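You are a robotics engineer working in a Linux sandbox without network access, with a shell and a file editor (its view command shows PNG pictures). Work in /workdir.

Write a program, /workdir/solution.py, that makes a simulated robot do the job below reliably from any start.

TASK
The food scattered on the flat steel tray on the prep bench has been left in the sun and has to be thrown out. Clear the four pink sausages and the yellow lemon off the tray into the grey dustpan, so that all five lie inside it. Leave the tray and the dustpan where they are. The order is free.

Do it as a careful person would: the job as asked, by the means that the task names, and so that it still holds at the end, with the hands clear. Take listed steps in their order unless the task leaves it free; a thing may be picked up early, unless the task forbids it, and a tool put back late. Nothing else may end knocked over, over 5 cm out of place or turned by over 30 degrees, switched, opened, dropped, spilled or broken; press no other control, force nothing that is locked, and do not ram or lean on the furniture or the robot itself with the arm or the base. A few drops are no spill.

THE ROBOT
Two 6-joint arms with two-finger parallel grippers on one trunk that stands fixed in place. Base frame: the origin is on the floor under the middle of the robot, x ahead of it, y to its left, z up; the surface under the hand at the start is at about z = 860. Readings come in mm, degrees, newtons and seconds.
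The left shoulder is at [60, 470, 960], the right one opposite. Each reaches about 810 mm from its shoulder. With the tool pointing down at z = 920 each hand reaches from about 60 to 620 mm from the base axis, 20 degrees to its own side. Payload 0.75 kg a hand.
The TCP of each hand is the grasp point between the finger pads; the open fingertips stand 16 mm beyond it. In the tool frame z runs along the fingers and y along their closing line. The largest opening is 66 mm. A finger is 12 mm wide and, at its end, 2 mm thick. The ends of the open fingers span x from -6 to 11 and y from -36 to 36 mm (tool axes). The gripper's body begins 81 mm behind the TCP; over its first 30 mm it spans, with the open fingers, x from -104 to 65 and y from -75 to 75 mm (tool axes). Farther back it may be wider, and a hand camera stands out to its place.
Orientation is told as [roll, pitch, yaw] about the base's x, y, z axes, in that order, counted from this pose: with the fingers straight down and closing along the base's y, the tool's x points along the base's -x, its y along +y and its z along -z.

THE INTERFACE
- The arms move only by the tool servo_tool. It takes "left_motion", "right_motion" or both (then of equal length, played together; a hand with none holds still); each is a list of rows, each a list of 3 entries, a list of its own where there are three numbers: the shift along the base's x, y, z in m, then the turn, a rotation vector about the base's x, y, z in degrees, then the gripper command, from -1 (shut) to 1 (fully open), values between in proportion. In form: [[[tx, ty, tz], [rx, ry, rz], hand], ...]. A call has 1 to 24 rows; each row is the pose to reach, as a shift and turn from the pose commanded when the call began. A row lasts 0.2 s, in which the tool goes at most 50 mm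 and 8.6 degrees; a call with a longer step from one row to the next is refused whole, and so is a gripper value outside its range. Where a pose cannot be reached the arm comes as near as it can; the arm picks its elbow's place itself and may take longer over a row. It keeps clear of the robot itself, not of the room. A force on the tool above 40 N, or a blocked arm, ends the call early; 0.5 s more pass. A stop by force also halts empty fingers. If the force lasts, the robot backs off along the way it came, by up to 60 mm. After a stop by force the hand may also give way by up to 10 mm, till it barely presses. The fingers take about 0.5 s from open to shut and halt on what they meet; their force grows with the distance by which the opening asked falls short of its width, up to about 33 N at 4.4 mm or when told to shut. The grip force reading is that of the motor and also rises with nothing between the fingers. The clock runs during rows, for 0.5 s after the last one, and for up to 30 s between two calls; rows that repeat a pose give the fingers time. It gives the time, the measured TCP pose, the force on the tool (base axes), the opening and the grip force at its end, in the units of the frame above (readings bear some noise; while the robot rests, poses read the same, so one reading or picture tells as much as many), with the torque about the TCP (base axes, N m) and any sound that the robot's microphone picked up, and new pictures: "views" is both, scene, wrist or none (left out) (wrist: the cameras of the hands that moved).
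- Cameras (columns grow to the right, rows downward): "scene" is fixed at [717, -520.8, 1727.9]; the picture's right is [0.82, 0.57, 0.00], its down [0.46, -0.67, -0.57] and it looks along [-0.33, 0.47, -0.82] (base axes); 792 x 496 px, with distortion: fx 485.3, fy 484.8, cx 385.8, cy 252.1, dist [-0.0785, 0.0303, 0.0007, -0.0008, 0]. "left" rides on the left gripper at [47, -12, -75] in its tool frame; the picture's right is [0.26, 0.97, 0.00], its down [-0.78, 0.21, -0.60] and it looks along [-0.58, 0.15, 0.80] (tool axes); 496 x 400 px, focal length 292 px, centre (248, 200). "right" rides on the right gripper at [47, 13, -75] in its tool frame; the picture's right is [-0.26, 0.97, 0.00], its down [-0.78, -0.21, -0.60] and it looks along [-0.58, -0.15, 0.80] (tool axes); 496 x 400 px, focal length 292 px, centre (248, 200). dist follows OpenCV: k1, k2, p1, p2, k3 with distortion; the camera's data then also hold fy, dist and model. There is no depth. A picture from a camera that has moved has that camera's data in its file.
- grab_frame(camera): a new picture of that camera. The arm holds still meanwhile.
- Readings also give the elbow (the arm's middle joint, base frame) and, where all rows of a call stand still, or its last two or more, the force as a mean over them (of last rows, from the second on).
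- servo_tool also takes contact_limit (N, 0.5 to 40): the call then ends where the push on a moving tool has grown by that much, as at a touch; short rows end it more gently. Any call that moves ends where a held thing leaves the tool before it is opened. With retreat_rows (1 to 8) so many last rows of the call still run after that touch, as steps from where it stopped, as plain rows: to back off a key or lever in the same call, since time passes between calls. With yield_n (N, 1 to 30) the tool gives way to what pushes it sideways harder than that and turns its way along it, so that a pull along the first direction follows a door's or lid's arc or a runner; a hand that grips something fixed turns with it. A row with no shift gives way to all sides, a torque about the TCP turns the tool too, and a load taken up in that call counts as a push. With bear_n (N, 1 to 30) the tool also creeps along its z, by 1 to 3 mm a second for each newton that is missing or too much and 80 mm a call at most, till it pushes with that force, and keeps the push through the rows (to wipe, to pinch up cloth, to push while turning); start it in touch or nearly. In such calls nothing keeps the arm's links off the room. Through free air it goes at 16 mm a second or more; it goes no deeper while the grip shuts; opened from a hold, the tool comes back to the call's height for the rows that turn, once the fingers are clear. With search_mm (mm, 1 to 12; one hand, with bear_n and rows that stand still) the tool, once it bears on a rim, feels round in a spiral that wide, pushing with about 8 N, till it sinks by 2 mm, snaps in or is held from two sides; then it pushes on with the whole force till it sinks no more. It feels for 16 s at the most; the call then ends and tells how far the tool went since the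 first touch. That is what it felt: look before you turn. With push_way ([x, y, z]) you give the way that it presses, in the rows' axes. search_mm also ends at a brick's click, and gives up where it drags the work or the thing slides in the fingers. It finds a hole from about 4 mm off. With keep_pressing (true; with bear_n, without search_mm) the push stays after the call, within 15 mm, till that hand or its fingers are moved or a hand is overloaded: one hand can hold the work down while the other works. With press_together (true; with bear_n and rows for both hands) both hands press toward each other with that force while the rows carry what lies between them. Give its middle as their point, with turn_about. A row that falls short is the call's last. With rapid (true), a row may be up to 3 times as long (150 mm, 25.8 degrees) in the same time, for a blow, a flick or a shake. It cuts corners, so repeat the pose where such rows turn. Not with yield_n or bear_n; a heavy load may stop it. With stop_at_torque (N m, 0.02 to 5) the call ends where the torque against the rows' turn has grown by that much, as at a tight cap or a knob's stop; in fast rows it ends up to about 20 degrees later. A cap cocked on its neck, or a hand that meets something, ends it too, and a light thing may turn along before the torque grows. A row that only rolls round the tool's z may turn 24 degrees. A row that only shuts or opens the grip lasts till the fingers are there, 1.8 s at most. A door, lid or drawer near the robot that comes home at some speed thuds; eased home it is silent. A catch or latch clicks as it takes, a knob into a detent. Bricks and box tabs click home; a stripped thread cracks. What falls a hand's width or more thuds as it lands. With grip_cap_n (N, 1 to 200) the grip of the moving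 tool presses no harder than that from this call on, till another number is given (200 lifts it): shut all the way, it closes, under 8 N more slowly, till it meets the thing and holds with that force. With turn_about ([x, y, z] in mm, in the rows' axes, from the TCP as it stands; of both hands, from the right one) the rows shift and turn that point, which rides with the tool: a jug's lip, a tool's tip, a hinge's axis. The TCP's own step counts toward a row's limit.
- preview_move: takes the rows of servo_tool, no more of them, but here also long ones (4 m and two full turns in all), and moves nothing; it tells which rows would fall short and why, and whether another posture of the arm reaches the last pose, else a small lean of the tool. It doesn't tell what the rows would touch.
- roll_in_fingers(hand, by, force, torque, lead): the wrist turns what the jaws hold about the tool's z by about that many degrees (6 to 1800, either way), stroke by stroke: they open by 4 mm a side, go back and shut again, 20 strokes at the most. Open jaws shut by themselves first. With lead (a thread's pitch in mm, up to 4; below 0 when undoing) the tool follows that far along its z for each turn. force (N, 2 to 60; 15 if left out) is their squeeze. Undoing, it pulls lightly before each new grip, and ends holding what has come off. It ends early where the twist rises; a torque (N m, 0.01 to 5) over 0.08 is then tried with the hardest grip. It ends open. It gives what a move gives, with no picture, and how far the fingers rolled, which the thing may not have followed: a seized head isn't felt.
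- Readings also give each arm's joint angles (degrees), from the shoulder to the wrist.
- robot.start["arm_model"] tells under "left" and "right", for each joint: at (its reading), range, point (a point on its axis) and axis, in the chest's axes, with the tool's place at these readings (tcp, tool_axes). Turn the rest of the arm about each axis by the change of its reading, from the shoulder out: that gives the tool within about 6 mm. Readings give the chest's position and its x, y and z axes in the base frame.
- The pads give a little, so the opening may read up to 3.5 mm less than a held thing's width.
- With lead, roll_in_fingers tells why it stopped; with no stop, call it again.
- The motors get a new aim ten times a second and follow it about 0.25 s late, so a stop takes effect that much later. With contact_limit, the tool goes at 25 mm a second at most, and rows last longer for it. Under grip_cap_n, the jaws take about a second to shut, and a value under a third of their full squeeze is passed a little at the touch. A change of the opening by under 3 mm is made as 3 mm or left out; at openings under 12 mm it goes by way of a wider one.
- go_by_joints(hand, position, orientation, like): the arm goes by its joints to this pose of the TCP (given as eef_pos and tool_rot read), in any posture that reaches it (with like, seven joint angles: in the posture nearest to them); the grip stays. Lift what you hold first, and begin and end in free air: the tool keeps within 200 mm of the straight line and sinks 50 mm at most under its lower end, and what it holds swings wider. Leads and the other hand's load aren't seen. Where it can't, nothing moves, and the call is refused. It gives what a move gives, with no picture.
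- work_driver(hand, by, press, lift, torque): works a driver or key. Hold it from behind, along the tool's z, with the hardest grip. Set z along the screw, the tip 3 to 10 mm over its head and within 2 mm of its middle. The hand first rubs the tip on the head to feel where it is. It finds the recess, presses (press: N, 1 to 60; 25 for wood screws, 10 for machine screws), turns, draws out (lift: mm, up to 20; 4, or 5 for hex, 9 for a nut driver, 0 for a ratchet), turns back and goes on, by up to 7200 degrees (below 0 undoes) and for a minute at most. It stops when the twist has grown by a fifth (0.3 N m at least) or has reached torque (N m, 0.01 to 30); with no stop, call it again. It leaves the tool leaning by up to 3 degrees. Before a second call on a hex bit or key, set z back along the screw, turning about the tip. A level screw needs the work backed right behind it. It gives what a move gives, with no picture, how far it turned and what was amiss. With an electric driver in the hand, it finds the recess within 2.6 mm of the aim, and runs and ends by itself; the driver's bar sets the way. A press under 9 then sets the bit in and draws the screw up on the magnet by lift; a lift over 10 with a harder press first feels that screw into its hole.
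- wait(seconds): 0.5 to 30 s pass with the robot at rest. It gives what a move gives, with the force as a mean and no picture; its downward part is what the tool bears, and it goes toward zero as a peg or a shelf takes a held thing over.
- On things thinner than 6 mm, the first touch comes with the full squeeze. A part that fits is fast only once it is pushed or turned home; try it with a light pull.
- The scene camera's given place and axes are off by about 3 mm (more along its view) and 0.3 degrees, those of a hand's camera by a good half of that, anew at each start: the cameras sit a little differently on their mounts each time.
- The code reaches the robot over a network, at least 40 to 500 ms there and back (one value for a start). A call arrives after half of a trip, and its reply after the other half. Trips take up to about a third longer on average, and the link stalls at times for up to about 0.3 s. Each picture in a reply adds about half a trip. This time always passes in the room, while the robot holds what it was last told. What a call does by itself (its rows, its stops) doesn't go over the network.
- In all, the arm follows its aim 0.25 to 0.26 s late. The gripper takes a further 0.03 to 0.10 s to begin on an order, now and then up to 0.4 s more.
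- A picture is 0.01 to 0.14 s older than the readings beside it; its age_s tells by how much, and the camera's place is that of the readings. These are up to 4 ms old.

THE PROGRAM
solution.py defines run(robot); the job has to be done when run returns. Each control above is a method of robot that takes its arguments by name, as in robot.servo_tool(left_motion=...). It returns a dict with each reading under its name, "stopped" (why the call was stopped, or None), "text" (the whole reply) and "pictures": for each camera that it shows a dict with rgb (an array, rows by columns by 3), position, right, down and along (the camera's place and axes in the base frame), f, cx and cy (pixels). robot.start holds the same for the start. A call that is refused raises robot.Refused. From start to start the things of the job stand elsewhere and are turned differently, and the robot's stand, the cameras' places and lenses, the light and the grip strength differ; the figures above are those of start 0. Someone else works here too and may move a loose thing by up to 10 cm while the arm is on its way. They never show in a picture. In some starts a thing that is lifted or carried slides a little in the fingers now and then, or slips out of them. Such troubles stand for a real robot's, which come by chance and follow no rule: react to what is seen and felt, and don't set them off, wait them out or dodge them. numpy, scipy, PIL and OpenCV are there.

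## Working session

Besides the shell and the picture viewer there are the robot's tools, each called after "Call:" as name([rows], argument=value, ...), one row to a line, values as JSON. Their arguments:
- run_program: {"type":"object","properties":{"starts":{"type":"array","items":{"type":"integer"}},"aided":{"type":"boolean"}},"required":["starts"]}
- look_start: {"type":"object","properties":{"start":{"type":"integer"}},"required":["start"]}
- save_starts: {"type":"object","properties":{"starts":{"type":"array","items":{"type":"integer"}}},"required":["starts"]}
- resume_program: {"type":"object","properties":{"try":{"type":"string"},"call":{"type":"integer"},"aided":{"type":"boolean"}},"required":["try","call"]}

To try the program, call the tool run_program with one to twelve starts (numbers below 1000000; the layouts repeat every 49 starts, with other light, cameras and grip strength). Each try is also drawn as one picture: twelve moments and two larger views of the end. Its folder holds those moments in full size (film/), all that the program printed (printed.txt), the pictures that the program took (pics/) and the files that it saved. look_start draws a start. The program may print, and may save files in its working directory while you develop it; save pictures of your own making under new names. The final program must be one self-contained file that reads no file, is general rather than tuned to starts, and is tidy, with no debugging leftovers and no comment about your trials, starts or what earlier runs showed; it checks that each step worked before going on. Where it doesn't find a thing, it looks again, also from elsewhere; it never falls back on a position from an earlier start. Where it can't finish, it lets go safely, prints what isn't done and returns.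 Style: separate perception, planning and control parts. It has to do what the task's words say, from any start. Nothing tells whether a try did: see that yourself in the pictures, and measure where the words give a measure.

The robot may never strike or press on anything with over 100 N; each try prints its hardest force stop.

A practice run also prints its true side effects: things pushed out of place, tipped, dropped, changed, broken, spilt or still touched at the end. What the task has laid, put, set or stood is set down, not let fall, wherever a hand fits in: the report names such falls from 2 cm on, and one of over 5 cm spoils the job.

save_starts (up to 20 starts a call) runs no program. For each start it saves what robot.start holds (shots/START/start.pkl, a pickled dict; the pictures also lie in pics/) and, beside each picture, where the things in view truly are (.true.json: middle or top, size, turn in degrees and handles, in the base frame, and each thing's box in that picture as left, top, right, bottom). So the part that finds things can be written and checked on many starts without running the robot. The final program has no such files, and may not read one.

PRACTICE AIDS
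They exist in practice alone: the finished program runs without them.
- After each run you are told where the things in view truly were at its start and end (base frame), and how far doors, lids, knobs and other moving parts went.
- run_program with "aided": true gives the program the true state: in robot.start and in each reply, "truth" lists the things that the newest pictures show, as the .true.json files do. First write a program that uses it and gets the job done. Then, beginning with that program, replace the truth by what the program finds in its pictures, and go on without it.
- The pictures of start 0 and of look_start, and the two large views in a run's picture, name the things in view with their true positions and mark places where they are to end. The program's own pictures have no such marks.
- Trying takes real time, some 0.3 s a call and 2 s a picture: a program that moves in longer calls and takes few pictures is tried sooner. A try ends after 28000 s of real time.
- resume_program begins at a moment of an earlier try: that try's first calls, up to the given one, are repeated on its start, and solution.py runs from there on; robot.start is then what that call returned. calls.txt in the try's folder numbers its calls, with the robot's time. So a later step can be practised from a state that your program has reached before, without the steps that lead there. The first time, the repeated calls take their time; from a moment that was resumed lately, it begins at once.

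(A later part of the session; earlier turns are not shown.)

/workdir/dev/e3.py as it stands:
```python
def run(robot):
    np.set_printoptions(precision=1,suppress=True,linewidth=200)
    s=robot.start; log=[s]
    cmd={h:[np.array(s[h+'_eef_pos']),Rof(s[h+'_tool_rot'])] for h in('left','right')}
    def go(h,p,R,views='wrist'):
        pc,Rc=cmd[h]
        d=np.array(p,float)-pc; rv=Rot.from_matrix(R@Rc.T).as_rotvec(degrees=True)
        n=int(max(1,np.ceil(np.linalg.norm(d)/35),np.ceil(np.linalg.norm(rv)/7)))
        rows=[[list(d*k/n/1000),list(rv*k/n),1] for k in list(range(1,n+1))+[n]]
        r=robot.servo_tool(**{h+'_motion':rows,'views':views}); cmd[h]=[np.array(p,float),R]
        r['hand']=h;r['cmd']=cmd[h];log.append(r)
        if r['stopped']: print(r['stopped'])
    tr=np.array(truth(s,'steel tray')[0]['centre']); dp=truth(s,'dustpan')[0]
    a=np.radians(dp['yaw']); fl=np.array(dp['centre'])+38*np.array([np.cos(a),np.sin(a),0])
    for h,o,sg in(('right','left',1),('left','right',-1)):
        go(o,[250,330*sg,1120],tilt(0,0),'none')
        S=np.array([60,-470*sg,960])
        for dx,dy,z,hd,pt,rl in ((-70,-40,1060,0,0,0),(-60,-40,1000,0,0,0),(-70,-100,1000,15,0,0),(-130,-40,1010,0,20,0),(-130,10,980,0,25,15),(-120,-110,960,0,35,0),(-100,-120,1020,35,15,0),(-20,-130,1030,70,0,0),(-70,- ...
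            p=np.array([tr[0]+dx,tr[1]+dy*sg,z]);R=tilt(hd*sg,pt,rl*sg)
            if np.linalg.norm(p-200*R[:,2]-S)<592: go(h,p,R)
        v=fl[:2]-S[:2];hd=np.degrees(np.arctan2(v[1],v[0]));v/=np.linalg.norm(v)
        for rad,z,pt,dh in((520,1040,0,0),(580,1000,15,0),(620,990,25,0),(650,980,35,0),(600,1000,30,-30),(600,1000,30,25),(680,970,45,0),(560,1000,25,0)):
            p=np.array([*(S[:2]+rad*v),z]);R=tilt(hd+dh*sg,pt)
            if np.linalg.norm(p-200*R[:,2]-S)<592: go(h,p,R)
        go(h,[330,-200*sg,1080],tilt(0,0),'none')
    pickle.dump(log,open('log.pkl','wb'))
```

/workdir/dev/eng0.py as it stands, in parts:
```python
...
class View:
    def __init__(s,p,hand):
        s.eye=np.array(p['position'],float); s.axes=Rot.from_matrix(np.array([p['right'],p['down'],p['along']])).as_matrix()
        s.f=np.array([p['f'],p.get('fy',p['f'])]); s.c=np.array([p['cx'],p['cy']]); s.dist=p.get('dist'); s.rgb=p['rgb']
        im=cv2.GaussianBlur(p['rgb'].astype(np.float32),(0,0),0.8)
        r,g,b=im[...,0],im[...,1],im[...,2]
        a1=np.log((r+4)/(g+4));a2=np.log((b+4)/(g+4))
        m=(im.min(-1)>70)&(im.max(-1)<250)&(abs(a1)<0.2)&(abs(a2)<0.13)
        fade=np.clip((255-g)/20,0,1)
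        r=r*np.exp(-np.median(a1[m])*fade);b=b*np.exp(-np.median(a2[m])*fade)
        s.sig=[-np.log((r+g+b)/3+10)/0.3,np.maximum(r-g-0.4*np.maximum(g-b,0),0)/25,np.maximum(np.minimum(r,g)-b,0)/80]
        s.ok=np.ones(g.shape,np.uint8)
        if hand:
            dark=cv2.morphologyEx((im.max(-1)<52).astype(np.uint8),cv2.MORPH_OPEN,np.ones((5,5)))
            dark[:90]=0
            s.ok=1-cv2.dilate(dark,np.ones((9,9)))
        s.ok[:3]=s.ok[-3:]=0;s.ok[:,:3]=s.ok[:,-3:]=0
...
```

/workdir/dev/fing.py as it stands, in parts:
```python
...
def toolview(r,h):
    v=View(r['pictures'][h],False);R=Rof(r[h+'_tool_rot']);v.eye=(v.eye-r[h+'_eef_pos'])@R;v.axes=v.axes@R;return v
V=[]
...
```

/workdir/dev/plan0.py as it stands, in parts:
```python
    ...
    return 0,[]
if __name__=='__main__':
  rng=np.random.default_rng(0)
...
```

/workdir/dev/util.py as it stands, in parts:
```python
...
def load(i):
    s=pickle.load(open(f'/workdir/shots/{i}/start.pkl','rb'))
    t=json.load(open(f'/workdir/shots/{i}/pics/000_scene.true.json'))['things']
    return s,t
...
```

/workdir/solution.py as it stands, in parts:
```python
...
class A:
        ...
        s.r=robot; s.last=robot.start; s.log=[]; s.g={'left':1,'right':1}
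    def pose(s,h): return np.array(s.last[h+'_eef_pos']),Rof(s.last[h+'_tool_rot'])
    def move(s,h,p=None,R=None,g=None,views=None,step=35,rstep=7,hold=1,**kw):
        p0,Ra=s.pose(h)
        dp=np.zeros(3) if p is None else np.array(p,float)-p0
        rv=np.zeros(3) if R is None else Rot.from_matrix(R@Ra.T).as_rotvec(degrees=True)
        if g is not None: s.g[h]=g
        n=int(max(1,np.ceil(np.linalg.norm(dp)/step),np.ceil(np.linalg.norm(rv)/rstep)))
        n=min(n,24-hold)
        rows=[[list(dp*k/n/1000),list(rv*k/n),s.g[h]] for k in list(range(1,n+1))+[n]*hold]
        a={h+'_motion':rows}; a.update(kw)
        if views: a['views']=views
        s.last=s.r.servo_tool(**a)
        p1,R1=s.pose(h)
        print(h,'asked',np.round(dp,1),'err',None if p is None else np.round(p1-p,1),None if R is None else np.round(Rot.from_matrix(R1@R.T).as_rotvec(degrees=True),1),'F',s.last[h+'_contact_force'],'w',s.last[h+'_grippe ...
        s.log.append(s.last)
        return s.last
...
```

View /workdir/dev/m0.png

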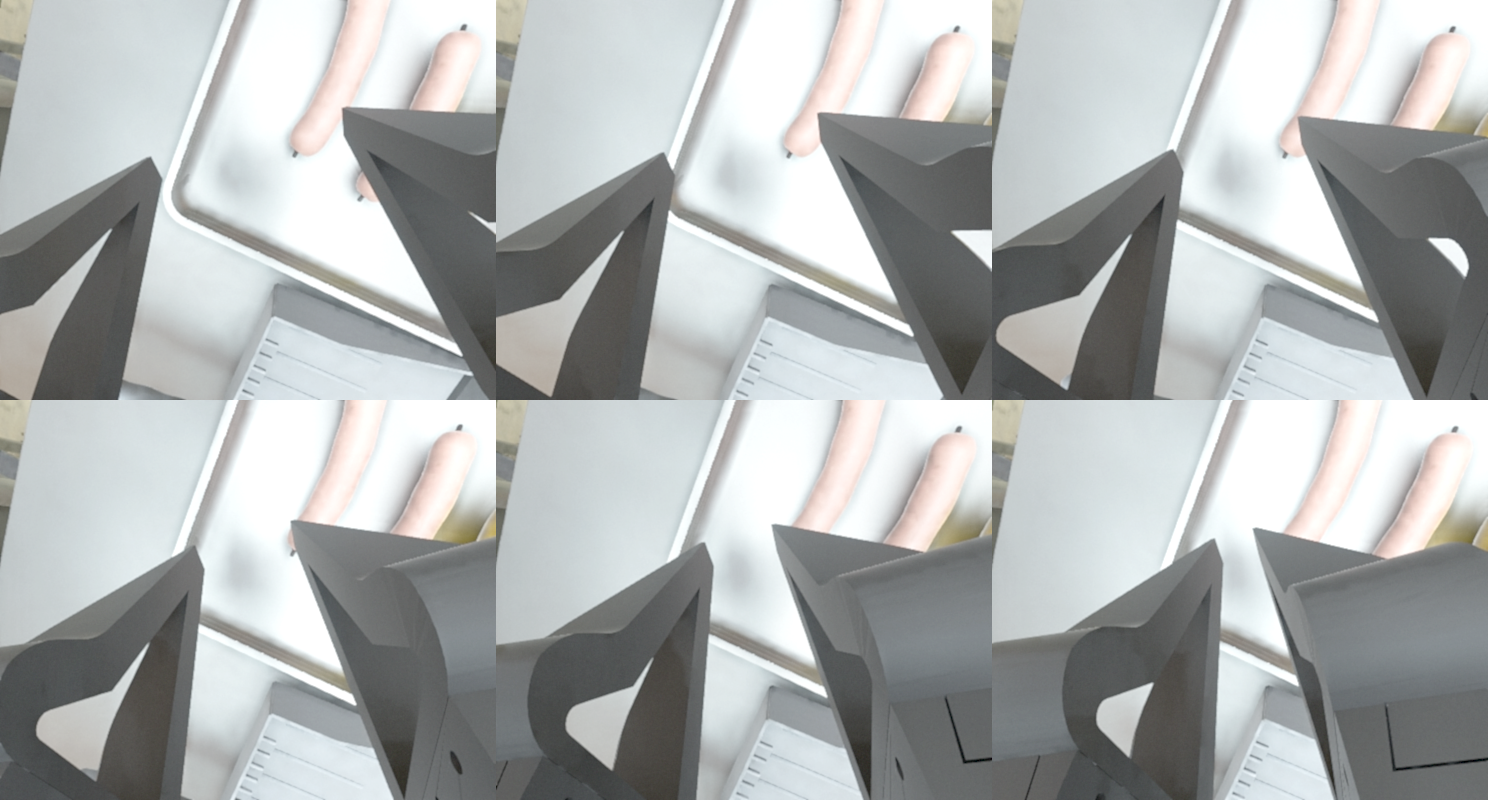

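```bash
mkdir -p /workdir/dev/src; cd /workdir/dev/src
cat > 10_geometry.py <<'EOF'
"""Clears four sausages and a lemon off a tray into a dustpan.

Lengths are in mm, angles in degrees, and poses are 4 x 4 matrices in the base frame.
The parts: geometry, shapes, perception, planning, control and the job itself.
"""
from collections import namedtuple

import cv2
import numpy as np
from scipy.interpolate import CubicSpline
from scipy.ndimage import map_coordinates
from scipy.spatial.transform import Rotation

# ================================================================ geometry

BENCH = 860.0
HANDS = ("left", "right")
SIDE = {"left": 1, "right": -1}
SHOULDER = {hand: np.array([60.0, 470.0 * SIDE[hand], 960.0]) for hand in HANDS}
UPPER_ARM, FOREARM, WRIST_TO_TCP = np.hypot(300.0, 60.0), 300.0, 200.0
OPEN = 66.0
X, Y, Z = np.eye(3)
DOWN = np.diag([-1.0, 1.0, -1.0, 1.0])


def norm(v):
    return np.sqrt(np.einsum("...i,...i", v, v))


def unit(v):
    return v / np.maximum(norm(v), 1e-9)[..., None]


def turn(axis, angle):
    """Rotation about the x, y or z axis (0, 1 or 2); the angle may be an array."""
    cos, sin = np.cos(np.radians(angle)), np.sin(np.radians(angle))
    i, j = (axis + 1) % 3, (axis + 2) % 3
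    pose = np.zeros(np.shape(angle) + (4, 4)) + np.eye(4)
    pose[..., i, i], pose[..., i, j], pose[..., j, i], pose[..., j, j] = cos, -sin, sin, cos
    return pose


def shift(vector):
    pose = np.zeros(np.shape(vector)[:-1] + (4, 4)) + np.eye(4)
    pose[..., :3, 3] = vector
    return pose


def pose_of(six):
    """The pose given by x, y, z, yaw, pitch and roll."""
    six = np.asarray(six, float)
    return shift(six[..., :3]) @ turn(2, six[..., 3]) @ turn(1, six[..., 4]) @ turn(0, six[..., 5])


def six_of(pose):
    return np.r_[pose[:3, 3], Rotation.from_matrix(pose[:3, :3]).as_euler("ZYX", degrees=True)]


def tool_pose(position, heading=0.0, pitch=0.0):
    """Fingers down, then pitched outward towards the heading."""
    return pose_of([*position, heading, -pitch, 0.0]) @ DOWN


def inverse(pose):
    return np.linalg.inv(pose)


def carry(pose, points):
    return points @ np.swapaxes(pose[..., :3, :3], -1, -2) + pose[..., None, :3, 3]


def difference(start, end):
    """Shift and rotation vector, along the base's axes, that lead from start to end."""
    spin = Rotation.from_matrix(end[:3, :3] @ start[:3, :3].T).as_rotvec(degrees=True)
    return np.r_[end[:3, 3] - start[:3, 3], spin]


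def displaced(pose, change):
    moved = shift(pose[:3, 3] + change[:3])
    moved[:3, :3] = Rotation.from_rotvec(change[3:], degrees=True).as_matrix() @ pose[:3, :3]
    return moved


def forward(hand, joints):
    """The tool's pose at these six joint angles."""
    waist, shoulder, elbow, twist, bend, roll = joints
    return (shift(SHOULDER[hand]) @ turn(2, waist) @ turn(1, shoulder) @ shift(UPPER_ARM * Z)
            @ turn(1, elbow - 90) @ shift(FOREARM * X) @ turn(0, twist) @ turn(1, bend)
            @ turn(0, roll) @ shift(WRIST_TO_TCP * X) @ turn(1, 90))


def wrist_offset(hand, tool):
    return tool[..., :3, 3] - WRIST_TO_TCP * tool[..., :3, 2] - SHOULDER[hand]


def joints_of(hand, tool):
    """The joint angles, elbow up, that give this pose of the tool."""
    x, y, z = np.moveaxis(wrist_offset(hand, tool), -1, 0)
    cosine = (x * x + y * y + z * z - UPPER_ARM ** 2 - FOREARM ** 2) / (2 * UPPER_ARM * FOREARM)
    elbow = np.arccos(np.clip(cosine, -1, 1))
    rise = np.arctan2(FOREARM * np.sin(elbow), UPPER_ARM + FOREARM * np.cos(elbow))
    arm = np.degrees([np.arctan2(y, x), np.arctan2(np.hypot(x, y), z) - rise, elbow])
    m = turn(1, 90 - arm[1] - arm[2]) @ turn(2, -arm[0]) @ tool @ turn(1, -90)
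    wrist = np.degrees([np.arctan2(m[..., 1, 0], -m[..., 2, 0]),
                        np.arccos(np.clip(m[..., 0, 0], -1, 1)),
                        np.arctan2(m[..., 0, 1], m[..., 0, 2])])
    return np.moveaxis(np.concatenate([arm, wrist]), 0, -1)


def read_pose(reply, hand):
    roll, pitch, yaw = reply[hand + "_tool_rot"]
    return pose_of([*reply[hand + "_eef_pos"], yaw, pitch, roll]) @ DOWN


EOF
cat > 20_shapes.py <<'EOF'
# ================================================================ shapes

DARK, PINK, YELLOW = range(3)
TRAY_HALF, TRAY_FLOOR, TRAY_RIM = np.array([140.0, 200.0]), BENCH + 4.0, BENCH + 20.0


class Food:
    """A body of round sections along its x axis, which may be bent sideways."""

    def __init__(self, name, signal, x, radii, bend, core):
        self.name, self.signal, self.radii, self.bend = name, signal, radii, bend
        self.radius, self.length = radii.max(), np.abs(x).max()
        self.spine = self.centre_line(x)
        self.core = self.centre_line(np.linspace(-core, core, 7))
        self.tangent = unit(np.gradient(self.spine, axis=0))
        run, rise = unit(np.c_[np.gradient(x), np.gradient(radii)]).T
        self.outward, self.endward = np.maximum(run, 1e-3), -rise
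        self.inner = np.minimum(radii * run, np.minimum(x - x[0], x[-1] - x))

    def centre_line(self, x):
        x = np.asarray(x, float)
        return np.stack([x, self.bend * (0.4 - (x / self.length) ** 2), 0 * x], -1)

    def outline(self, eye):
        """Points of the silhouette seen from the eye, and their outward normals."""
        sight, across = eye - self.spine, np.cross(Z, self.tangent)
        a, b = (sight * across).sum(-1), sight[:, 2]
        lean = self.endward / self.outward * (sight * self.tangent).sum(-1)
        cosine = (self.radii - lean) / np.hypot(a, b)
        angle = np.arctan2(b, a) + np.array([[-1], [1]]) * np.arccos(np.clip(cosine, -1, 1))
        radial = np.cos(angle)[..., None] * across + np.sin(angle)[..., None] * Z
        points = self.spine + self.radii[:, None] * radial
        normals = self.outward[:, None] * radial + self.endward[:, None] * self.tangent
        on = np.abs(cosine) < 1
        return points[:, on].reshape(-1, 3), normals[:, on].reshape(-1, 3)

    def hides(self, eye, points):
        rays, centres = points - eye, self.spine - eye
        depth = unit(rays) @ centres.T
        miss = np.sqrt(np.maximum(norm(centres) ** 2 - depth ** 2, 0))
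        return ((miss < self.inner - 0.7) & (depth < norm(rays)[:, None])).any(1)


def sausage_shape():
    angle = np.radians(np.arange(4, 90, 12.0))
    end, cap = 47.5 + 9.9 * np.cos(angle), 11.85 * np.sin(angle)
    middle = np.linspace(-47.5, 47.5, 23)
    return Food("sausage", PINK, np.r_[-end, middle, end[::-1]],
                np.r_[cap, np.full(len(middle), 11.85), cap[::-1]], bend=8.9, core=47.0)


def lemon_shape():
    polar = CubicSpline([0, 10, 20, 35, 55, 75, 90, 105, 125, 145, 160, 170, 180],
                        [43.6, 39.3, 36, 32.1, 29.9, 28.1, 27.9, 29.1, 32.6, 37, 39.7, 40.4, 41.6])
    angle = np.arange(3, 180, 4.5)
    return Food("lemon", YELLOW, -polar(angle) * np.cos(np.radians(angle)),
                polar(angle) * np.sin(np.radians(angle)), bend=0.0, core=12.0)


class Wireframe:
    """Straight edges, each bounding a dark face: (start, end, way out of it, normal, count)."""
    signal = DARK

    def __init__(self, edges):
        samples = [(point, unit(np.subtract(end, start)), out, face)
                   for start, end, out, face, count in edges
                   for point in np.linspace(start, end, count + 2)[1:-1]]
        self.points, self.tangent, self.out, self.face = map(np.array, zip(*samples))

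    def outline(self, eye):
        sight = unit(eye - self.points)
        normals = unit(np.cross(self.tangent, sight))
        normals *= np.sign((normals * self.out).sum(-1))[:, None]
        facing = (sight * self.face).sum(-1) > 0.05
        return self.points[facing], normals[facing]

    def hides(self, eye, points):
        return np.zeros(len(points), bool)


class Dustpan(Wireframe):
    """x runs from the handle to the lip, and z up from the bench."""
    name = "dustpan"
    BACK, KNEE, LIP, WALL_END, FRONT = -45.5, 6.0, 126.0, 159.0, 171.4
    HALF, WALL, FLOOR, TOP = 122.7, 5.0, 5.0, 48.0
    HANDLE_END, HANDLE_HALF, HANDLE_TOP, COMB = -172.0, 12.0, 64.0, 12.0

    def __init__(self):
        inside = self.HALF - self.WALL
        edges = [((x, -half, z), (x, half, z), out, face, 24) for x, half, z, out, face in (
            (self.FRONT, 120, 0.5, X, Z), (self.LIP, inside, self.FLOOR, -X, Z),
            (self.BACK + self.WALL, inside, self.FLOOR, -Z, X),
            (self.BACK + self.WALL, inside, self.TOP, Z, X),
            (self.BACK, self.HALF, 0, -Z, -X), (self.BACK, self.HALF, self.TOP, Z, -X))]
        for side in (-1, 1):
            for y, face, foot, end in ((side * inside, -side * Y, self.FLOOR, self.LIP),
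                                       (side * self.HALF, side * Y, 0, self.WALL_END)):
                knee = (self.KNEE, y, self.TOP)
                edges += [((self.BACK, y, foot), (end, y, foot), -Z, face, 16),
                          ((self.BACK, y, self.TOP), knee, Z, face, 6),
                          (knee, (self.WALL_END, y, 4), Z, face, 16)]
        super().__init__(edges)

    def wall_height(self, x):
        return np.interp(x, [self.KNEE, self.WALL_END], [self.TOP, 4])

    def hides(self, eye, points):
        rays, hidden = eye - points, np.zeros(len(points), bool)
        side = self.HALF - self.WALL / 2
        for axis, wall in ((0, self.BACK + self.WALL / 2), (1, side), (1, -side)):
            gap = wall - points[:, axis]
            part = gap / np.where(np.abs(rays[:, axis]) < 1e-6, 1e-6, rays[:, axis])
            x, y, z = (points + part[:, None] * rays).T
            hidden |= ((part > 0) & (part < 1) & (np.abs(gap) > self.WALL) & (x > self.BACK - 1)
                       & (x < self.WALL_END) & (np.abs(y) < self.HALF + 1)
                       & (z < self.wall_height(x) + 1))
        return hidden


SAUSAGE, LEMON, DUSTPAN = sausage_shape(), lemon_shape(), Dustpan()
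WANTED = {SAUSAGE: 4, LEMON: 1}

# One finger in the tool frame, with y counted outward from its pad.
BLADE = np.array([[8.2, 1.8, 16.9], [15.5, 12.9, -15], [-1, -0.1, 15.8], [-16.6, 4.2, -25],
                  [8.2, -0.1, 15.8], [22, 23, -44], [-28, 7, -55], [24, 0, -55]])
KNUCKLE = np.array([[27, 5, -45], [27, 30, -45], [31, 5, -55], [31, 30, -55],
                    [-28, 7, -55], [0, 45, -55], [24, 0, -64]])


def on_fingers(points, width):
    """These points of one finger, on both fingers at this opening."""
    outward = points + np.multiply.outer(width / 2, Y)[..., None, :]
    return np.stack([outward, outward * [1, -1, 1]], -3)


def finger_edges(width):
    edges = []
    for side, (tip, back, low_tip, low_back, pad, *_) in zip((1, -1), on_fingers(BLADE, width)):
        edges += [(tip, back, X, -Z, 10), (low_tip, low_back, -X - side * Y, -Z, 10),
                  (pad, low_tip, Z - side * Y, -Z, 4)]
    return Wireframe(edges)


EOF
cat > 30_perception.py <<'EOF'
# ================================================================ perception

SEARCH_CENTRE, SEARCH_CELL, SEARCH_CELLS = np.array([500.0, 0.0]), 2.5, 440


class View:
    """One picture: its lens, its colour signals and the pixels that the robot leaves free."""

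    def __init__(self, reply, camera):
        picture = reply["pictures"][camera]
        self.camera, self.distortion = camera, picture.get("dist")
        self.focal = np.array([picture["f"], picture.get("fy", picture["f"])])
        self.centre = np.array([picture["cx"], picture["cy"]])
        self.given = shift(picture["position"])
        self.given[:3, :3] = Rotation.from_matrix(
            np.array([picture[key] for key in ("right", "down", "along")]).T).as_matrix()
        self.signals = self.colour_signals(picture["rgb"])
        self.free = np.zeros(picture["rgb"].shape[:2], np.uint8)
        self.free[3:-3, 3:-3] = 1
        if camera == "scene":
            self.mask_arms(reply)
        else:
            self.width = reply[camera + "_gripper_width"]
            self.mount = inverse(read_pose(reply, camera)) @ self.given

    @staticmethod
    def colour_signals(rgb):
        """Darkness, pinkness and yellowness, after a white balance on the grey surfaces."""
        smooth = cv2.GaussianBlur(rgb.astype(np.float32), (0, 0), 0.8)
        red, green, blue = cv2.split(smooth)
        cast = np.log((smooth[..., ::2] + 4) / (green[..., None] + 4))
        grey = (smooth.min(-1) > 70) & (smooth.max(-1) < 250) & (np.abs(cast) < [0.2, 0.13]).all(-1)
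        if grey.sum() > 500:
            unclipped = np.clip((255 - green) / 20, 0, 1)
            red = red * np.exp(-np.median(cast[grey, 0]) * unclipped)
            blue = blue * np.exp(-np.median(cast[grey, 1]) * unclipped)
        return np.array([-np.log((red + green + blue) / 3 + 10) / 0.3,
                         np.maximum(red - green - 0.4 * np.maximum(green - blue, 0), 0) / 25,
                         np.maximum(np.minimum(red, green) - blue, 0) / 80], np.float32)

    def mask_arms(self, reply):
        for hand in HANDS:
            tool, elbow = read_pose(reply, hand), reply[hand + "_elbow"]
            tip, palm, wrist = carry(tool, np.outer([0, -90, -WRIST_TO_TCP], Z))
            for ends, radii in (((SHOULDER[hand], elbow), (45, 45)), ((elbow, wrist), (45, 45)),
                                ((wrist, palm), (60, 95)), ((palm, tip), (70, 35))):
                self.mask_balls(self.given, np.linspace(*ends, 12), np.linspace(*radii, 12))

    def mask_balls(self, camera, centres, radii):
        depths = (centres - camera[:3, 3]) @ camera[:3, 2]
        for (u, v), depth, radius in zip(self.project(camera, centres), depths, radii):
            if depth > 2 * radius:
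                cv2.circle(self.free, (int(u), int(v)), int(self.focal[0] * radius / depth), 0, -1)

    def mask_fingers(self, mount):
        covered = np.zeros_like(self.free)
        for part in (*on_fingers(BLADE, self.width), *on_fingers(KNUCKLE, self.width)):
            cv2.fillConvexPoly(covered, cv2.convexHull(self.project(mount, part).astype(np.int32)), 1)
        self.free[cv2.dilate(covered, np.ones((11, 11))) > 0] = 0

    def project(self, camera, points):
        local = (points - camera[..., None, :3, 3]) @ camera[..., :3, :3]
        depth = np.maximum(local[..., 2], 1.0)
        x, y = local[..., 0] / depth, local[..., 1] / depth
        if self.distortion is not None:
            k1, k2, p1, p2, k3 = self.distortion
            r = np.minimum(x * x + y * y, 2)
            gain = 1 + r * (k1 + r * (k2 + r * k3))
            x, y = (x * gain + 2 * p1 * x * y + p2 * (r + 2 * x * x),
                    y * gain + 2 * p2 * x * y + p1 * (r + 2 * y * y))
        return np.stack([x, y], -1) * self.focal + self.centre

    def index(self, pixels):
        u, v = np.moveaxis(np.clip(np.rint(pixels), 0, np.array(self.free.shape[::-1]) - 1), -1, 0)
        return v.astype(int), u.astype(int)

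    def shows(self, pixels):
        return self.free[self.index(pixels)] > 0

    def sample(self, signal, pixels):
        return map_coordinates(self.signals[signal], [pixels[..., 1], pixels[..., 0]],
                               order=1, mode="nearest")

    def trace(self, camera, points, normals):
        """Pixels of outline points, their outward directions, and pixels gained that way per mm."""
        pixels = self.project(camera, points)
        slopes = np.stack([(self.project(camera, points + 0.1 * axis) - pixels) / 0.1
                           for axis in np.eye(3)], -1)
        along = np.einsum("nij,nj->ni", slopes, np.cross(normals, unit(points - camera[:3, 3])))
        outward = unit(along[:, ::-1] * [-1, 1])
        outward *= np.sign(np.einsum("ni,nij,nj->n", outward, slopes, normals))[:, None]
        return pixels, outward, np.einsum("ni,nij->nj", outward, slopes)

    def nearest_edges(self, signal, pixels, outward, reach, masked):
        """How far outward of each pixel the signal falls off most steeply, and a weight 0 to 1."""
        steps = np.arange(-reach - 2, reach + 3)
        line = pixels[:, None] + steps[:, None] * outward[:, None]
        profile = self.sample(signal, line)
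        fall = profile[:, :-2] - profile[:, 2:]
        before, at, after = fall[:, :-2], fall[:, 1:-1], fall[:, 2:]
        peak = (at >= before) & (at >= after)
        if masked:
            peak &= self.shows(line[:, :-4]) & self.shows(line[:, 4:])
        best = (at * peak * (1 - 0.5 * (steps[2:-2] / (reach + 1)) ** 2)).argmax(1)
        before, at, after, peak = (a[np.arange(len(best)), best] for a in (before, at, after, peak))
        fine = np.clip(0.5 * (before - after) / np.minimum(before - 2 * at + after, -1e-6), -0.5, 0.5)
        return best - reach + fine, peak * np.clip((at - 0.08) / 0.25, 0, 1)

    def plan_view(self, camera, image, height):
        """The image as seen from above on a level plane; NaN where it isn't in view."""
        ticks = (np.arange(SEARCH_CELLS) - (SEARCH_CELLS - 1) / 2) * SEARCH_CELL
        x, y = np.meshgrid(SEARCH_CENTRE[0] + ticks, SEARCH_CENTRE[1] + ticks)
        points = np.stack([x, y, np.full_like(x, height)], -1)
        pixels = self.project(camera, points)
        steep = unit(points - camera[:3, 3])[..., 2] < -0.35
        plan = cv2.remap(image, pixels.astype(np.float32), None, cv2.INTER_LINEAR)
        return np.where(self.shows(pixels) & steep, plan, np.nan)


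def best_matches(plan, yaws, score, count):
    """The best places (value, x, y, yaw) of a pattern that is scored from means over boxes."""
    middle, pad, found = (SEARCH_CELLS - 1) / 2, 90, []
    layers = np.dstack([np.nan_to_num(plan), np.isfinite(plan)]).astype(np.float32)
    for yaw in yaws:
        matrix = cv2.getRotationMatrix2D((middle, middle), float(yaw), 1)
        matrix[:, 2] += pad
        sums = cv2.integral(cv2.warpAffine(layers, matrix, (SEARCH_CELLS + 2 * pad,) * 2))

        def mean(*box):
            x0, x1, y0, y1 = (slice(k, k + SEARCH_CELLS) for k in
                              np.rint(np.array(box) / SEARCH_CELL + [0, 1, 0, 1]).astype(int) + pad)
            total = sums[y1, x1] - sums[y0, x1] - sums[y1, x0] + sums[y0, x0]
            cells = (x1.start - x0.start) * (y1.start - y0.start)
            return total[..., 0] / np.maximum(total[..., 1], 0.6 * cells)

        values = score(mean)
        for _ in range(count):
            _, value, _, cell = cv2.minMaxLoc(values)
            cv2.circle(values, cell, 10, -9, -1)
            place = turn(2, yaw)[:2, :2] @ (np.array(cell) - middle) * SEARCH_CELL
            found.append((value, *(SEARCH_CENTRE + place), yaw))
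    best = []
    for match in sorted(found, reverse=True):
        if all(np.hypot(match[1] - other[1], match[2] - other[2]) > 22 for other in best):
            best.append(match)
    return best[:count]


def lip_pattern(mean):
    lip = np.minimum(mean(132, 166, -110, 0), mean(132, 166, 0, 110))
    around = np.maximum(mean(96, 120, -105, 105), mean(177, 190, -105, 105))
    beside = np.maximum(mean(132, 166, -150, -130), mean(132, 166, 130, 150))
    return lip - 0.75 * around - 0.25 * beside


def rim_pattern(mean):
    (x, y), sides = TRAY_HALF, []
    for sign in (-1, 1):
        for inset in (5, -20, 45):
            a, b = sign * (x - inset), sign * (y - inset)
            sides.append([mean(a - 7, a + 7, 25 - y, y - 25), mean(25 - x, x - 25, b - 7, b + 7)])
    rim, outside, inside = np.moveaxis(np.reshape(sides, (2, 3, 2, *sides[0][0].shape)), 1, 0)
    return (rim - 0.5 * (outside + inside)).mean((0, 1))


def sausage_pattern(mean):
    flanks = mean(-50, 50, -30, -22) + mean(-50, 50, 22, 30)
    ends = mean(-85, -70, -8, 8) + mean(70, 85, -8, 8)
    return np.minimum(mean(-52, 0, -7, 7), mean(0, 52, -7, 7)) - 0.35 * flanks - 0.2 * ends


def lemon_pattern(mean):
    flanks = mean(-25, 25, -55, -42) + mean(-25, 25, 42, 55)
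    ends = mean(-70, -55, -15, 15) + mean(55, 70, -15, 15)
    return mean(-33, 33, -20, 20) - 0.25 * (flanks + ends)


class Thing:
    """A shape and its six numbers in the state: its pose in the base frame, or in its holder's."""

    def __init__(self, shape, slot):
        self.shape, self.slot = shape, slot
        self.known, self.holder = False, None


Fit = namedtuple("Fit", "state covariance seen matched")


class World:
    """A Kalman filter over the poses of the things and the errors of the cameras and joints.

    It is updated by fitting the things' outlines to the edges in each picture, so the hands are
    known best relative to what they have just looked at.
    """
    WOBBLE = np.array([1.5, 1.5, 1.5, 0.4, 0.4, 0.4])
    RESTING = np.array([15.0, 15.0, 1.5, 12.0, 1.0, 2.0])
    LEANING = np.array([15.0, 15.0, 12.0, 12.0, 12.0, 20.0])
    FLAT = np.array([15.0, 15.0, 0.1, 6.0, 0.02, 0.02])
    RESTLESS = np.array([0.3, 0.3, 0.1, 0.3, 0.1, 0.3])
    SLIDING = np.array([1.5, 0.5, 1.5, 2.0, 3.0, 3.0])

    def __init__(self, reply):
        self.state, self.covariance = np.zeros(0), np.zeros((0, 0))
        self.scene_error = self.allot([3, 3, 3, 0.3, 0.3, 0.3])
        self.joint_error = {hand: self.allot([1.5, 1.5, 2, 2.5, 2.5, 2.5]) for hand in HANDS}
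        self.wobble = {hand: self.allot(self.WOBBLE) for hand in HANDS}
        self.mount_error = {hand: self.allot([1.3, 1.3, 1.3]) for hand in HANDS}
        self.pan = Thing(DUSTPAN, self.allot(self.FLAT))
        self.food = [Thing(shape, self.allot(self.RESTING))
                     for shape, count in WANTED.items() for _ in range(count)]
        self.tray = None
        self.joints = {hand: joints_of(hand, read_pose(reply, hand)) for hand in HANDS}

    def allot(self, spread):
        slot = len(self.state) + np.arange(len(spread))
        self.state = np.pad(self.state, (0, len(slot)))
        self.covariance = np.pad(self.covariance, (0, len(slot)))
        self.covariance[slot, slot] = np.square(spread)
        return slot

    def put(self, thing, pose, spread, holder=None):
        self.state[thing.slot] = six_of(pose)
        self.covariance[thing.slot] = self.covariance[:, thing.slot] = 0
        self.covariance[thing.slot, thing.slot] = np.square(spread)
        thing.known, thing.holder = True, holder

    def loosen(self, thing, spread):
        self.covariance[thing.slot, thing.slot] += np.square(spread)

    def known(self):
        return [thing for thing in [self.pan] + self.food if thing.known]

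    def missing(self):
        return [thing for thing in [self.pan] + self.food if not thing.known]

    def tool(self, hand, state=None):
        """Where the tool truly is."""
        state = self.state if state is None else state
        pose = forward(hand, self.joints[hand] + state[self.joint_error[hand]])
        return displaced(pose, state[self.wobble[hand]])

    def joints_for(self, hand, tool):
        """What the joints read when the tool truly has this pose."""
        steady = displaced(tool, -self.state[self.wobble[hand]])
        return joints_of(hand, steady) - self.state[self.joint_error[hand]]

    def pose(self, thing, state=None):
        state = self.state if state is None else state
        own = pose_of(state[thing.slot])
        return self.tool(thing.holder, state) @ DOWN @ own if thing.holder else own

    def camera(self, view, state=None):
        state = self.state if state is None else state
        if view.camera == "scene":
            return displaced(view.given, state[self.scene_error])
        return self.tool(view.camera, state) @ shift(state[self.mount_error[view.camera]]) @ view.mount

    def follow(self, reply):
        """Takes in new readings; the part of the error that depends on posture fades with travel."""
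        for hand in HANDS:
            joints, slot = joints_of(hand, read_pose(reply, hand)), self.wobble[hand]
            kept = np.exp(-norm(joints - self.joints[hand]) / 60)
            self.joints[hand] = joints
            self.state[slot] *= kept
            self.covariance[slot] *= kept
            self.covariance[:, slot] *= kept
            self.covariance[slot, slot] += (1 - kept ** 2) * self.WOBBLE ** 2

    def observe(self, reply, camera):
        """Updates all from one picture; returns the things that it clearly confirms."""
        view = View(reply, camera)
        if camera != "scene":
            view.mask_fingers(shift(self.state[self.mount_error[camera]]) @ view.mount)
        for thing in self.known():
            flat = [1, 1, 0, 0.3, 0, 0] if thing is self.pan else 1
            self.loosen(thing, self.SLIDING if thing.holder else self.RESTLESS * flat)
        fit = self.fit(view, self.state)
        if camera != "scene" and self.mismatched(fit):
            other = self.fit(view, self.aim_search(view))
            fit = max(fit, other, key=lambda f: sum(f.matched.values()))
        gone = [thing for thing in self.mismatched(fit) if not thing.holder]
        for thing in gone:
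            thing.known = False
        self.state, self.covariance = (self.fit(view, fit.state) if gone else fit)[:2]
        for thing in self.missing():
            fit = self.find(view, thing) or fit
        if self.tray is None and camera == "scene":
            self.find_tray(view)
        return [thing for thing in self.known()
                if fit.matched.get(thing, 0) > max(12, 0.45 * fit.seen.get(thing, 0))]

    @staticmethod
    def mismatched(fit):
        return [thing for thing, seen in fit.seen.items()
                if seen >= (60 if thing.shape is DUSTPAN else 25) and fit.matched[thing] < 0.3 * seen]

    def outlines(self, view, state):
        """For each known thing, the traced points of its outline that nothing hides."""
        camera, things = self.camera(view, state), self.known()
        poses = {thing: self.pose(thing, state) for thing in things}
        eyes = {thing: (inverse(poses[thing]) @ camera)[:3, 3] for thing in things}
        for thing in things:
            points, normals = thing.shape.outline(eyes[thing])
            points, normals = carry(poses[thing], points), normals @ poses[thing][:3, :3].T
            clear = view.shows(view.project(camera, points))
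            for other in things:
                clear &= ~other.shape.hides(eyes[other], carry(inverse(poses[other]), points))
            if clear.any():
                yield thing, points[clear], *view.trace(camera, points[clear], normals[clear])

    def sensitivity(self, pose_at, state, slots, points, gains):
        """How far points that ride on a pose move in the picture as the state changes."""
        pose, result = pose_at(state), np.zeros((len(points), len(state)))
        levers = np.c_[gains, np.radians(np.cross(points - pose[:3, 3], gains))]
        for slot in slots:
            nudged = state.copy()
            nudged[slot] += 0.01
            result[:, slot] = levers @ difference(pose, pose_at(nudged)) / 0.01
        return result

    def hand_slots(self, hand):
        return np.r_[self.joint_error[hand], self.wobble[hand]] if hand else np.zeros(0, int)

    def measure(self, view, state, reach):
        """Offsets of the edges from the expected outlines: (thing, offsets, weights, Jacobian)."""
        camera, rows = self.camera(view, state), []
        slots = (self.scene_error if view.camera == "scene" else
                 np.r_[self.hand_slots(view.camera), self.mount_error[view.camera]])
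        for thing, points, pixels, outward, gains in self.outlines(view, state):
            offsets, weights = view.nearest_edges(thing.shape.signal, pixels, outward, reach, True)
            if thing.shape is not DUSTPAN:
                inside = view.sample(thing.shape.signal, pixels + (offsets[:, None] - 3) * outward)
                weights *= np.clip(inside / 0.3, 0, 1)
            own = np.r_[thing.slot, self.hand_slots(thing.holder)]
            jacobian = (self.sensitivity(lambda s: self.pose(thing, s), state, own, points, gains)
                        - self.sensitivity(lambda s: self.camera(view, s), state, slots, points, gains))
            rows.append((thing, offsets, weights, jacobian))
        if view.camera != "scene" and view.width > 50:
            slot = self.mount_error[view.camera]
            mount = shift(state[slot]) @ view.mount
            pixels, outward, gains = view.trace(mount, *finger_edges(view.width).outline(mount[:3, 3]))
            offsets, weights = view.nearest_edges(DARK, pixels, outward, reach, False)
            jacobian = np.zeros((len(pixels), len(state)))
            jacobian[:, slot] = -gains
            rows.append((None, offsets, weights * (np.abs(pixels - view.centre) < view.centre).all(1),
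                         jacobian))
        return rows

    def fit(self, view, state):
        prior = information = inverse(self.covariance)
        rows = []
        for reach in (6, 4, 3, 3, 2) if view.camera == "scene" else (18, 12, 8, 5, 3, 3):
            rows = self.measure(view, state, reach)
            if not rows:
                break
            offsets, weights, jacobian = (np.concatenate(part) for part in list(zip(*rows))[1:])
            step, noise = np.zeros(len(state)), 1.2 if view.camera == "scene" else 3.5
            for _ in range(4):
                trust = weights / (1 + ((offsets - jacobian @ step) * 3 / reach) ** 2) / noise ** 2
                information = prior + jacobian.T @ (jacobian * trust[:, None])
                step = np.linalg.solve(information,
                                       jacobian.T @ (trust * offsets) - prior @ (state - self.state))
            state = state + step
        close = 1.0 if view.camera == "scene" else 2.5
        return Fit(state, inverse(information), {row[0]: len(row[1]) for row in rows if row[0]},
                   {row[0]: row[2] @ (np.abs(row[1]) < close) for row in rows if row[0]})

    def aim_search(self, view):
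        """The state at which a hand camera, turned by a few degrees, best explains the edges."""
        parts = [(points, outward, np.full(len(points), thing.shape.signal))
                 for thing, points, _, outward, _ in self.outlines(view, self.state) if not thing.holder]
        if not parts:
            return self.state
        points, outward, signal = (np.concatenate(part) for part in zip(*parts))
        falls = []
        for image in view.signals:
            image = cv2.GaussianBlur(image, (0, 0), 1.5)
            fall = -np.dstack([cv2.Sobel(image, -1, 1, 0), cv2.Sobel(image, -1, 0, 1)]) / 4
            fall *= (view.free / (norm(fall) + 0.15))[..., None]
            falls.append(cv2.GaussianBlur(fall, (0, 0), 1.5))
        hand, angles = view.camera, np.arange(-7.2, 7.3, 0.8)
        tool, camera = self.tool(hand), self.camera(view)
        spins = np.stack(np.meshgrid(angles, angles, angles[::2]), -1).reshape(-1, 3) @ camera[:3, :3].T
        turned = shift(np.tile(tool[:3, 3], (len(spins), 1)))
        turned[:, :3, :3] = Rotation.from_rotvec(spins, degrees=True).as_matrix() @ tool[:3, :3]
        pixels = view.project(turned @ inverse(tool) @ camera, points)
        scores = (np.array(falls)[(signal, *view.index(pixels))] * outward).sum((1, 2))
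        state = self.state.copy()
        state[self.wobble[hand][3:]] += spins[np.argmax(scores * np.exp(-norm(spins) ** 2 / 400))]
        return state

    def guesses(self, view, shape):
        """Poses at which the picture may show one more thing of this shape."""
        camera = self.camera(view)
        if shape is DUSTPAN:
            plan = view.plan_view(camera, view.signals[DARK], BENCH + 3)
            return [(x, y, BENCH, yaw, 0, 0)
                    for _, x, y, yaw in best_matches(plan, range(0, 360, 4), lip_pattern, 4)]
        free = view.free.copy()
        for thing in self.food:
            if thing.known:
                view.mask_balls(camera, carry(self.pose(thing), thing.shape.spine),
                                thing.shape.inner + 2)
        colour = np.clip(view.signals[shape.signal], 0, 1) * view.free
        view.free, height = free, TRAY_FLOOR + shape.radius
        if shape is SAUSAGE:
            colour *= (view.signals[PINK] < 3) & (view.signals[YELLOW] < 0.5)
        matches = best_matches(view.plan_view(camera, colour, height), range(0, 180, 10),
                               sausage_pattern if shape is SAUSAGE else lemon_pattern, 2)
        return [(x, y, height, yaw + flip, 0, 0)
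                for value, x, y, yaw in matches if value > 0.25 for flip in (0, 180)]

    def find(self, view, thing):
        """Looks for a thing anew; returns the fit if it is found."""
        guesses = self.guesses(view, thing.shape)
        for spread in [self.FLAT] if thing is self.pan else [self.RESTING, self.LEANING]:
            fits = []
            for guess in guesses:
                self.put(thing, pose_of(guess), spread)
                fit = self.fit(view, self.state)
                least = 90 if thing is self.pan else 28
                if fit.matched.get(thing, 0) > max(least, 0.5 * fit.seen.get(thing, 0)):
                    fits.append(fit)
            thing.known = bool(fits)
            if fits:
                fit = max(fits, key=lambda f: f.matched[thing])
                self.state, self.covariance = fit[:2]
                return fit
        return None

    def find_tray(self, view):
        dark = view.signals[DARK]
        edges = np.hypot(cv2.Sobel(dark, -1, 1, 0), cv2.Sobel(dark, -1, 0, 1))
        plan = view.plan_view(self.camera(view), np.minimum(edges / 2, 1), TRAY_RIM - 4)
        value, x, y, yaw = best_matches(plan, range(0, 180, 3), rim_pattern, 1)[0]
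        if value > 0.25:
            self.tray = pose_of([x, y, BENCH, yaw, 0, 0])


EOF
cd ..; cat > build.sh <<'EOF'
#!/bin/bash
cd /workdir/dev; cat src/*.py > sol.py; cp sol.py ../solution.py
for f in "$@"; do cat $f >> ../solution.py; done
EOF
chmod +x build.sh; cat src/*.py > sol.py
cat > t1.py <<'EOF'
from sol import *; from util import load; import time,sys
np.set_printoptions(precision=1,suppress=True,linewidth=200)
def report(w,T):
    out=[]
    for th in [w.pan]+w.food:
        if not th.known: out.append(th.shape.name[0]+':MISSING');continue
        six=six_of(w.pose(th));t=min([t for t in T if t['name']==th.shape.name],key=lambda t:np.hypot(*(t['centre'][:2]-six[:2])))
        d=six[:3]-t['centre'];out.append(f"{th.shape.name[0]}:{d[0]:.0f},{d[1]:.0f},{(six[3]-t.get('yaw',0)+180)%360-180:.0f}")
    t=[t for t in T if t['name']=='steel tray'][0]
    if w.tray is None: out.append('NOTRAY')
    else: six=six_of(w.tray);out.append(f"t:{six[0]-t['centre'][0]:.0f},{six[1]-t['centre'][1]:.0f},{(six[3]+90)%180-90:.0f}")
    return ' '.join(out)
if __name__=='__main__':
  for i in map(int,sys.argv[1:]):
    s,T=load(i);t0=time.time();w=World(s);w.observe(s,'scene');print(i,round(time.time()-t0,1),report(w,T),flush=True)
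EOF
export OMP_NUM_THREADS=1 OPENBLAS_NUM_THREADS=1; python t1.py $(seq 0 14) > o1.txt & python t1.py $(seq 15 29) > o2.txt; wait; cat o1.txt o2.txt
```

```text
Traceback (most recent call last):
  File "/workdir/dev/t1.py", line 15, in <module>
    s,T=load(i);t0=time.time();w=World(s);w.observe(s,'scene');print(i,round(time.time()-t0,1),report(w,T),flush=True)
                                          ~~~~~~~~~^^^^^^^^^^^
  File "/workdir/dev/sol.py", line 545, in observe
    self.find_tray(view)
    ~~~~~~~~~~~~~~^^^^^^
  File "/workdir/dev/sol.py", line 692, in find_tray
    value, x, y, yaw = best_matches(plan, range(0, 180, 3), rim_pattern, 1)[0]
                       ~~~~~~~~~~~~^^^^^^^^^^^^^^^^^^^^^^^^^^^^^^^^^^^^^^^^
  File "/workdir/dev/sol.py", line 393, in best_matches
    values = score(mean)
  File "/workdir/dev/sol.py", line 418, in rim_pattern
    sides.append([mean(a - 7, a + 7, 25 - y, y - 25), mean(25 - x, x - 25, b - 7, b + 7)])
                                                      ~~~~^^^^^^^^^^^^^^^^^^^^^^^^^^^^^^
  File "/workdir/dev/sol.py", line 389, in mean
    total = sums[y1, x1] - sums[y0, x1] - sums[y1, x0] + sums[y0, x0]
            ~~~~~~~~~~~~~^~~~~~~~~~~~~~
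ValueError: operands could not be broadcast together with shapes (440,440,2) (0,440,2) 
Traceback (most recent call last):
  File "/workdir/dev/t1.py", line 15, in <module>
    s,T=load(i);t0=time.time();w=World(s);w.observe(s,'scene');print(i,round(time.time()-t0,1),report(w,T),flush=True)
                                          ~~~~~~~~~^^^^^^^^^^^
  File "/workdir/dev/sol.py", line 545, in observe
    self.find_tray(view)
    ~~~~~~~~~~~~~~^^^^^^
  File "/workdir/dev/sol.py", line 692, in find_tray
    value, x, y, yaw = best_matches(plan, range(0, 180, 3), rim_pattern, 1)[0]
                       ~~~~~~~~~~~~^^^^^^^^^^^^^^^^^^^^^^^^^^^^^^^^^^^^^^^^
  File "/workdir/dev/sol.py", line 393, in best_matches
    values = score(mean)
  File "/workdir/dev/sol.py", line 418, in rim_pattern
    sides.append([mean(a - 7, a + 7, 25 - y, y - 25), mean(25 - x, x - 25, b - 7, b + 7)])
                                                      ~~~~^^^^^^^^^^^^^^^^^^^^^^^^^^^^^^
  File "/workdir/dev/sol.py", line 389, in mean
    total = sums[y1, x1] - sums[y0, x1] - sums[y1, x0] + sums[y0, x0]
            ~~~~~~~~~~~~~^~~~~~~~~~~~~~
ValueError: operands could not be broadcast together with shapes (440,440,2) (0,440,2) 
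```

```bash
cd /workdir/dev; sed -i 's/(SEARCH_CELLS - 1) \/ 2, 90, \[\]/(SEARCH_CELLS - 1) \/ 2, 96, []/' src/30_perception.py; cat src/*.py > sol.py
export OMP_NUM_THREADS=1 OPENBLAS_NUM_THREADS=1; python t1.py $(seq 0 14) > o1.txt & python t1.py $(seq 15 29) > o2.txt; wait; cat o1.txt o2.txt
```

```text
0 5.0 d:MISSING s:-7,5,-0 s:-7,5,0 s:-7,4,0 s:-7,3,0 l:-8,5,1 t:-4,-1,0
1 4.9 d:MISSING s:-4,-11,0 s:-3,-10,0 s:-4,-11,0 s:-3,-10,0 l:-5,-9,-5 t:4,-9,0
2 5.2 d:MISSING s:-8,12,-0 s:-7,9,0 s:-6,8,0 s:-7,11,-0 l:-9,11,0 t:-4,4,0
3 5.1 d:3,2,0 s:-131,20,88 s:-131,-9,88 s:-141,30,92 s:2,1,0 l:1,2,7 t:11,4,0
4 5.0 d:2,1,0 s:1,2,-0 s:1,1,0 s:1,2,-0 s:1,2,-0 l:-3,3,6 t:9,-1,0
5 5.5 d:2,0,-1 s:2,1,-0 s:3,1,-0 s:1,0,-0 s:0,0,-0 l:13,0,169 t:11,4,0
6 5.8 d:MISSING s:5,1,0 s:7,1,-0 s:5,1,-0 s:7,1,-0 l:-5,-4,-1 t:26,4,0
7 5.3 d:MISSING s:-10,7,1 s:-10,8,-0 s:-11,6,0 s:-10,5,-0 l:-12,7,5 t:-6,-1,0
8 5.6 d:1,1,1 s:0,-2,-0 s:1,-2,-0 s:-0,-2,-0 s:-1,-2,-0 l:-3,-1,-6 t:14,4,0
9 5.3 d:MISSING s:-2,1,-0 s:-2,1,0 s:-2,2,-0 s:-2,2,0 l:-5,4,1 t:4,-1,0
10 5.4 d:MISSING s:5,3,-1 s:4,2,-1 s:5,2,-1 s:MISSING l:7,10,-53 t:6,21,0
11 5.3 d:MISSING s:5,-4,0 s:5,-5,0 s:5,-5,0 s:5,-5,0 l:17,-4,173 t:21,-1,0
12 5.7 d:-3,1,0 s:-3,1,-0 s:-1,1,-0 s:-3,1,0 s:-1,1,-0 l:9,1,169 t:9,4,0
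13 5.2 d:MISSING s:-3,-5,0 s:-4,-5,-0 s:-4,-4,-0 s:-3,-4,-0 l:-6,-4,-5 t:6,4,0
14 5.5 d:3,-4,1 s:0,-4,-0 s:1,-5,0 s:1,-5,0 s:0,-4,0 l:4,-4,-1 t:16,-6,0
15 5.4 d:3,-3,-0 s:4,-3,0 s:4,-3,0 s:4,-4,0 s:4,-3,0 l:15,-2,-176 t:11,-4,0
16 5.5 d:3,2,-1 s:1,4,-0 s:1,5,-0 s:2,5,2 s:MISSING l:42,288,-173 t:14,-6,0
17 5.1 d:MISSING s:-7,6,-0 s:-7,5,0 s:-7,6,0 s:-8,4,0 l:-10,7,2 t:-1,4,0
18 5.1 d:MISSING s:-13,5,0 s:-13,4,1 s:-12,1,0 s:-12,1,0 l:-15,4,3 t:-6,-4,0
19 5.3 d:MISSING s:-2,3,-0 s:-1,3,-0 s:-1,3,-0 s:-3,2,0 l:37,299,156 t:11,14,0
20 5.4 d:MISSING s:-2,-2,-0 s:-2,-2,0 s:-1,-0,-0 s:-2,-1,-0 l:-1,-2,177 t:9,11,0
21 5.6 d:2,4,0 s:0,3,0 s:-0,4,-0 s:1,5,-0 s:0,3,1 l:38,291,5 t:11,-4,0
22 5.6 d:MISSING s:-10,13,1 s:-11,19,0 s:-5,23,160 s:MISSING l:MISSING t:-4,-4,0
23 5.3 d:MISSING s:9,3,0 s:8,2,0 s:8,3,0 s:7,2,-0 l:18,2,170 t:9,6,0
24 5.5 d:MISSING s:-14,12,1 s:-15,17,0 s:-14,11,1 s:-10,25,-17 l:25,304,-0 t:-9,-4,0
25 5.5 d:5,1,-1 s:5,-0,-0 s:5,0,-0 s:5,0,-0 s:5,0,0 l:43,289,-167 t:11,-4,0
26 5.2 d:MISSING s:-15,0,-1 s:-14,1,-0 s:-15,-1,1 s:-15,-1,0 l:-17,0,4 t:-4,-6,0
27 5.4 d:MISSING s:-3,-4,-0 s:-3,-4,-0 s:-3,-5,0 s:-3,-5,0 l:7,-3,-177 t:1,-9,0
28 5.2 d:MISSING s:-1,8,-0 s:-1,9,0 s:-1,7,-0 s:-1,9,0 l:-1,9,-7 t:-4,11,0
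29 5.4 d:MISSING s:-8,17,-0 s:-8,16,0 s:-7,14,0 s:-7,13,0 l:-10,16,1 t:-1,6,0
```

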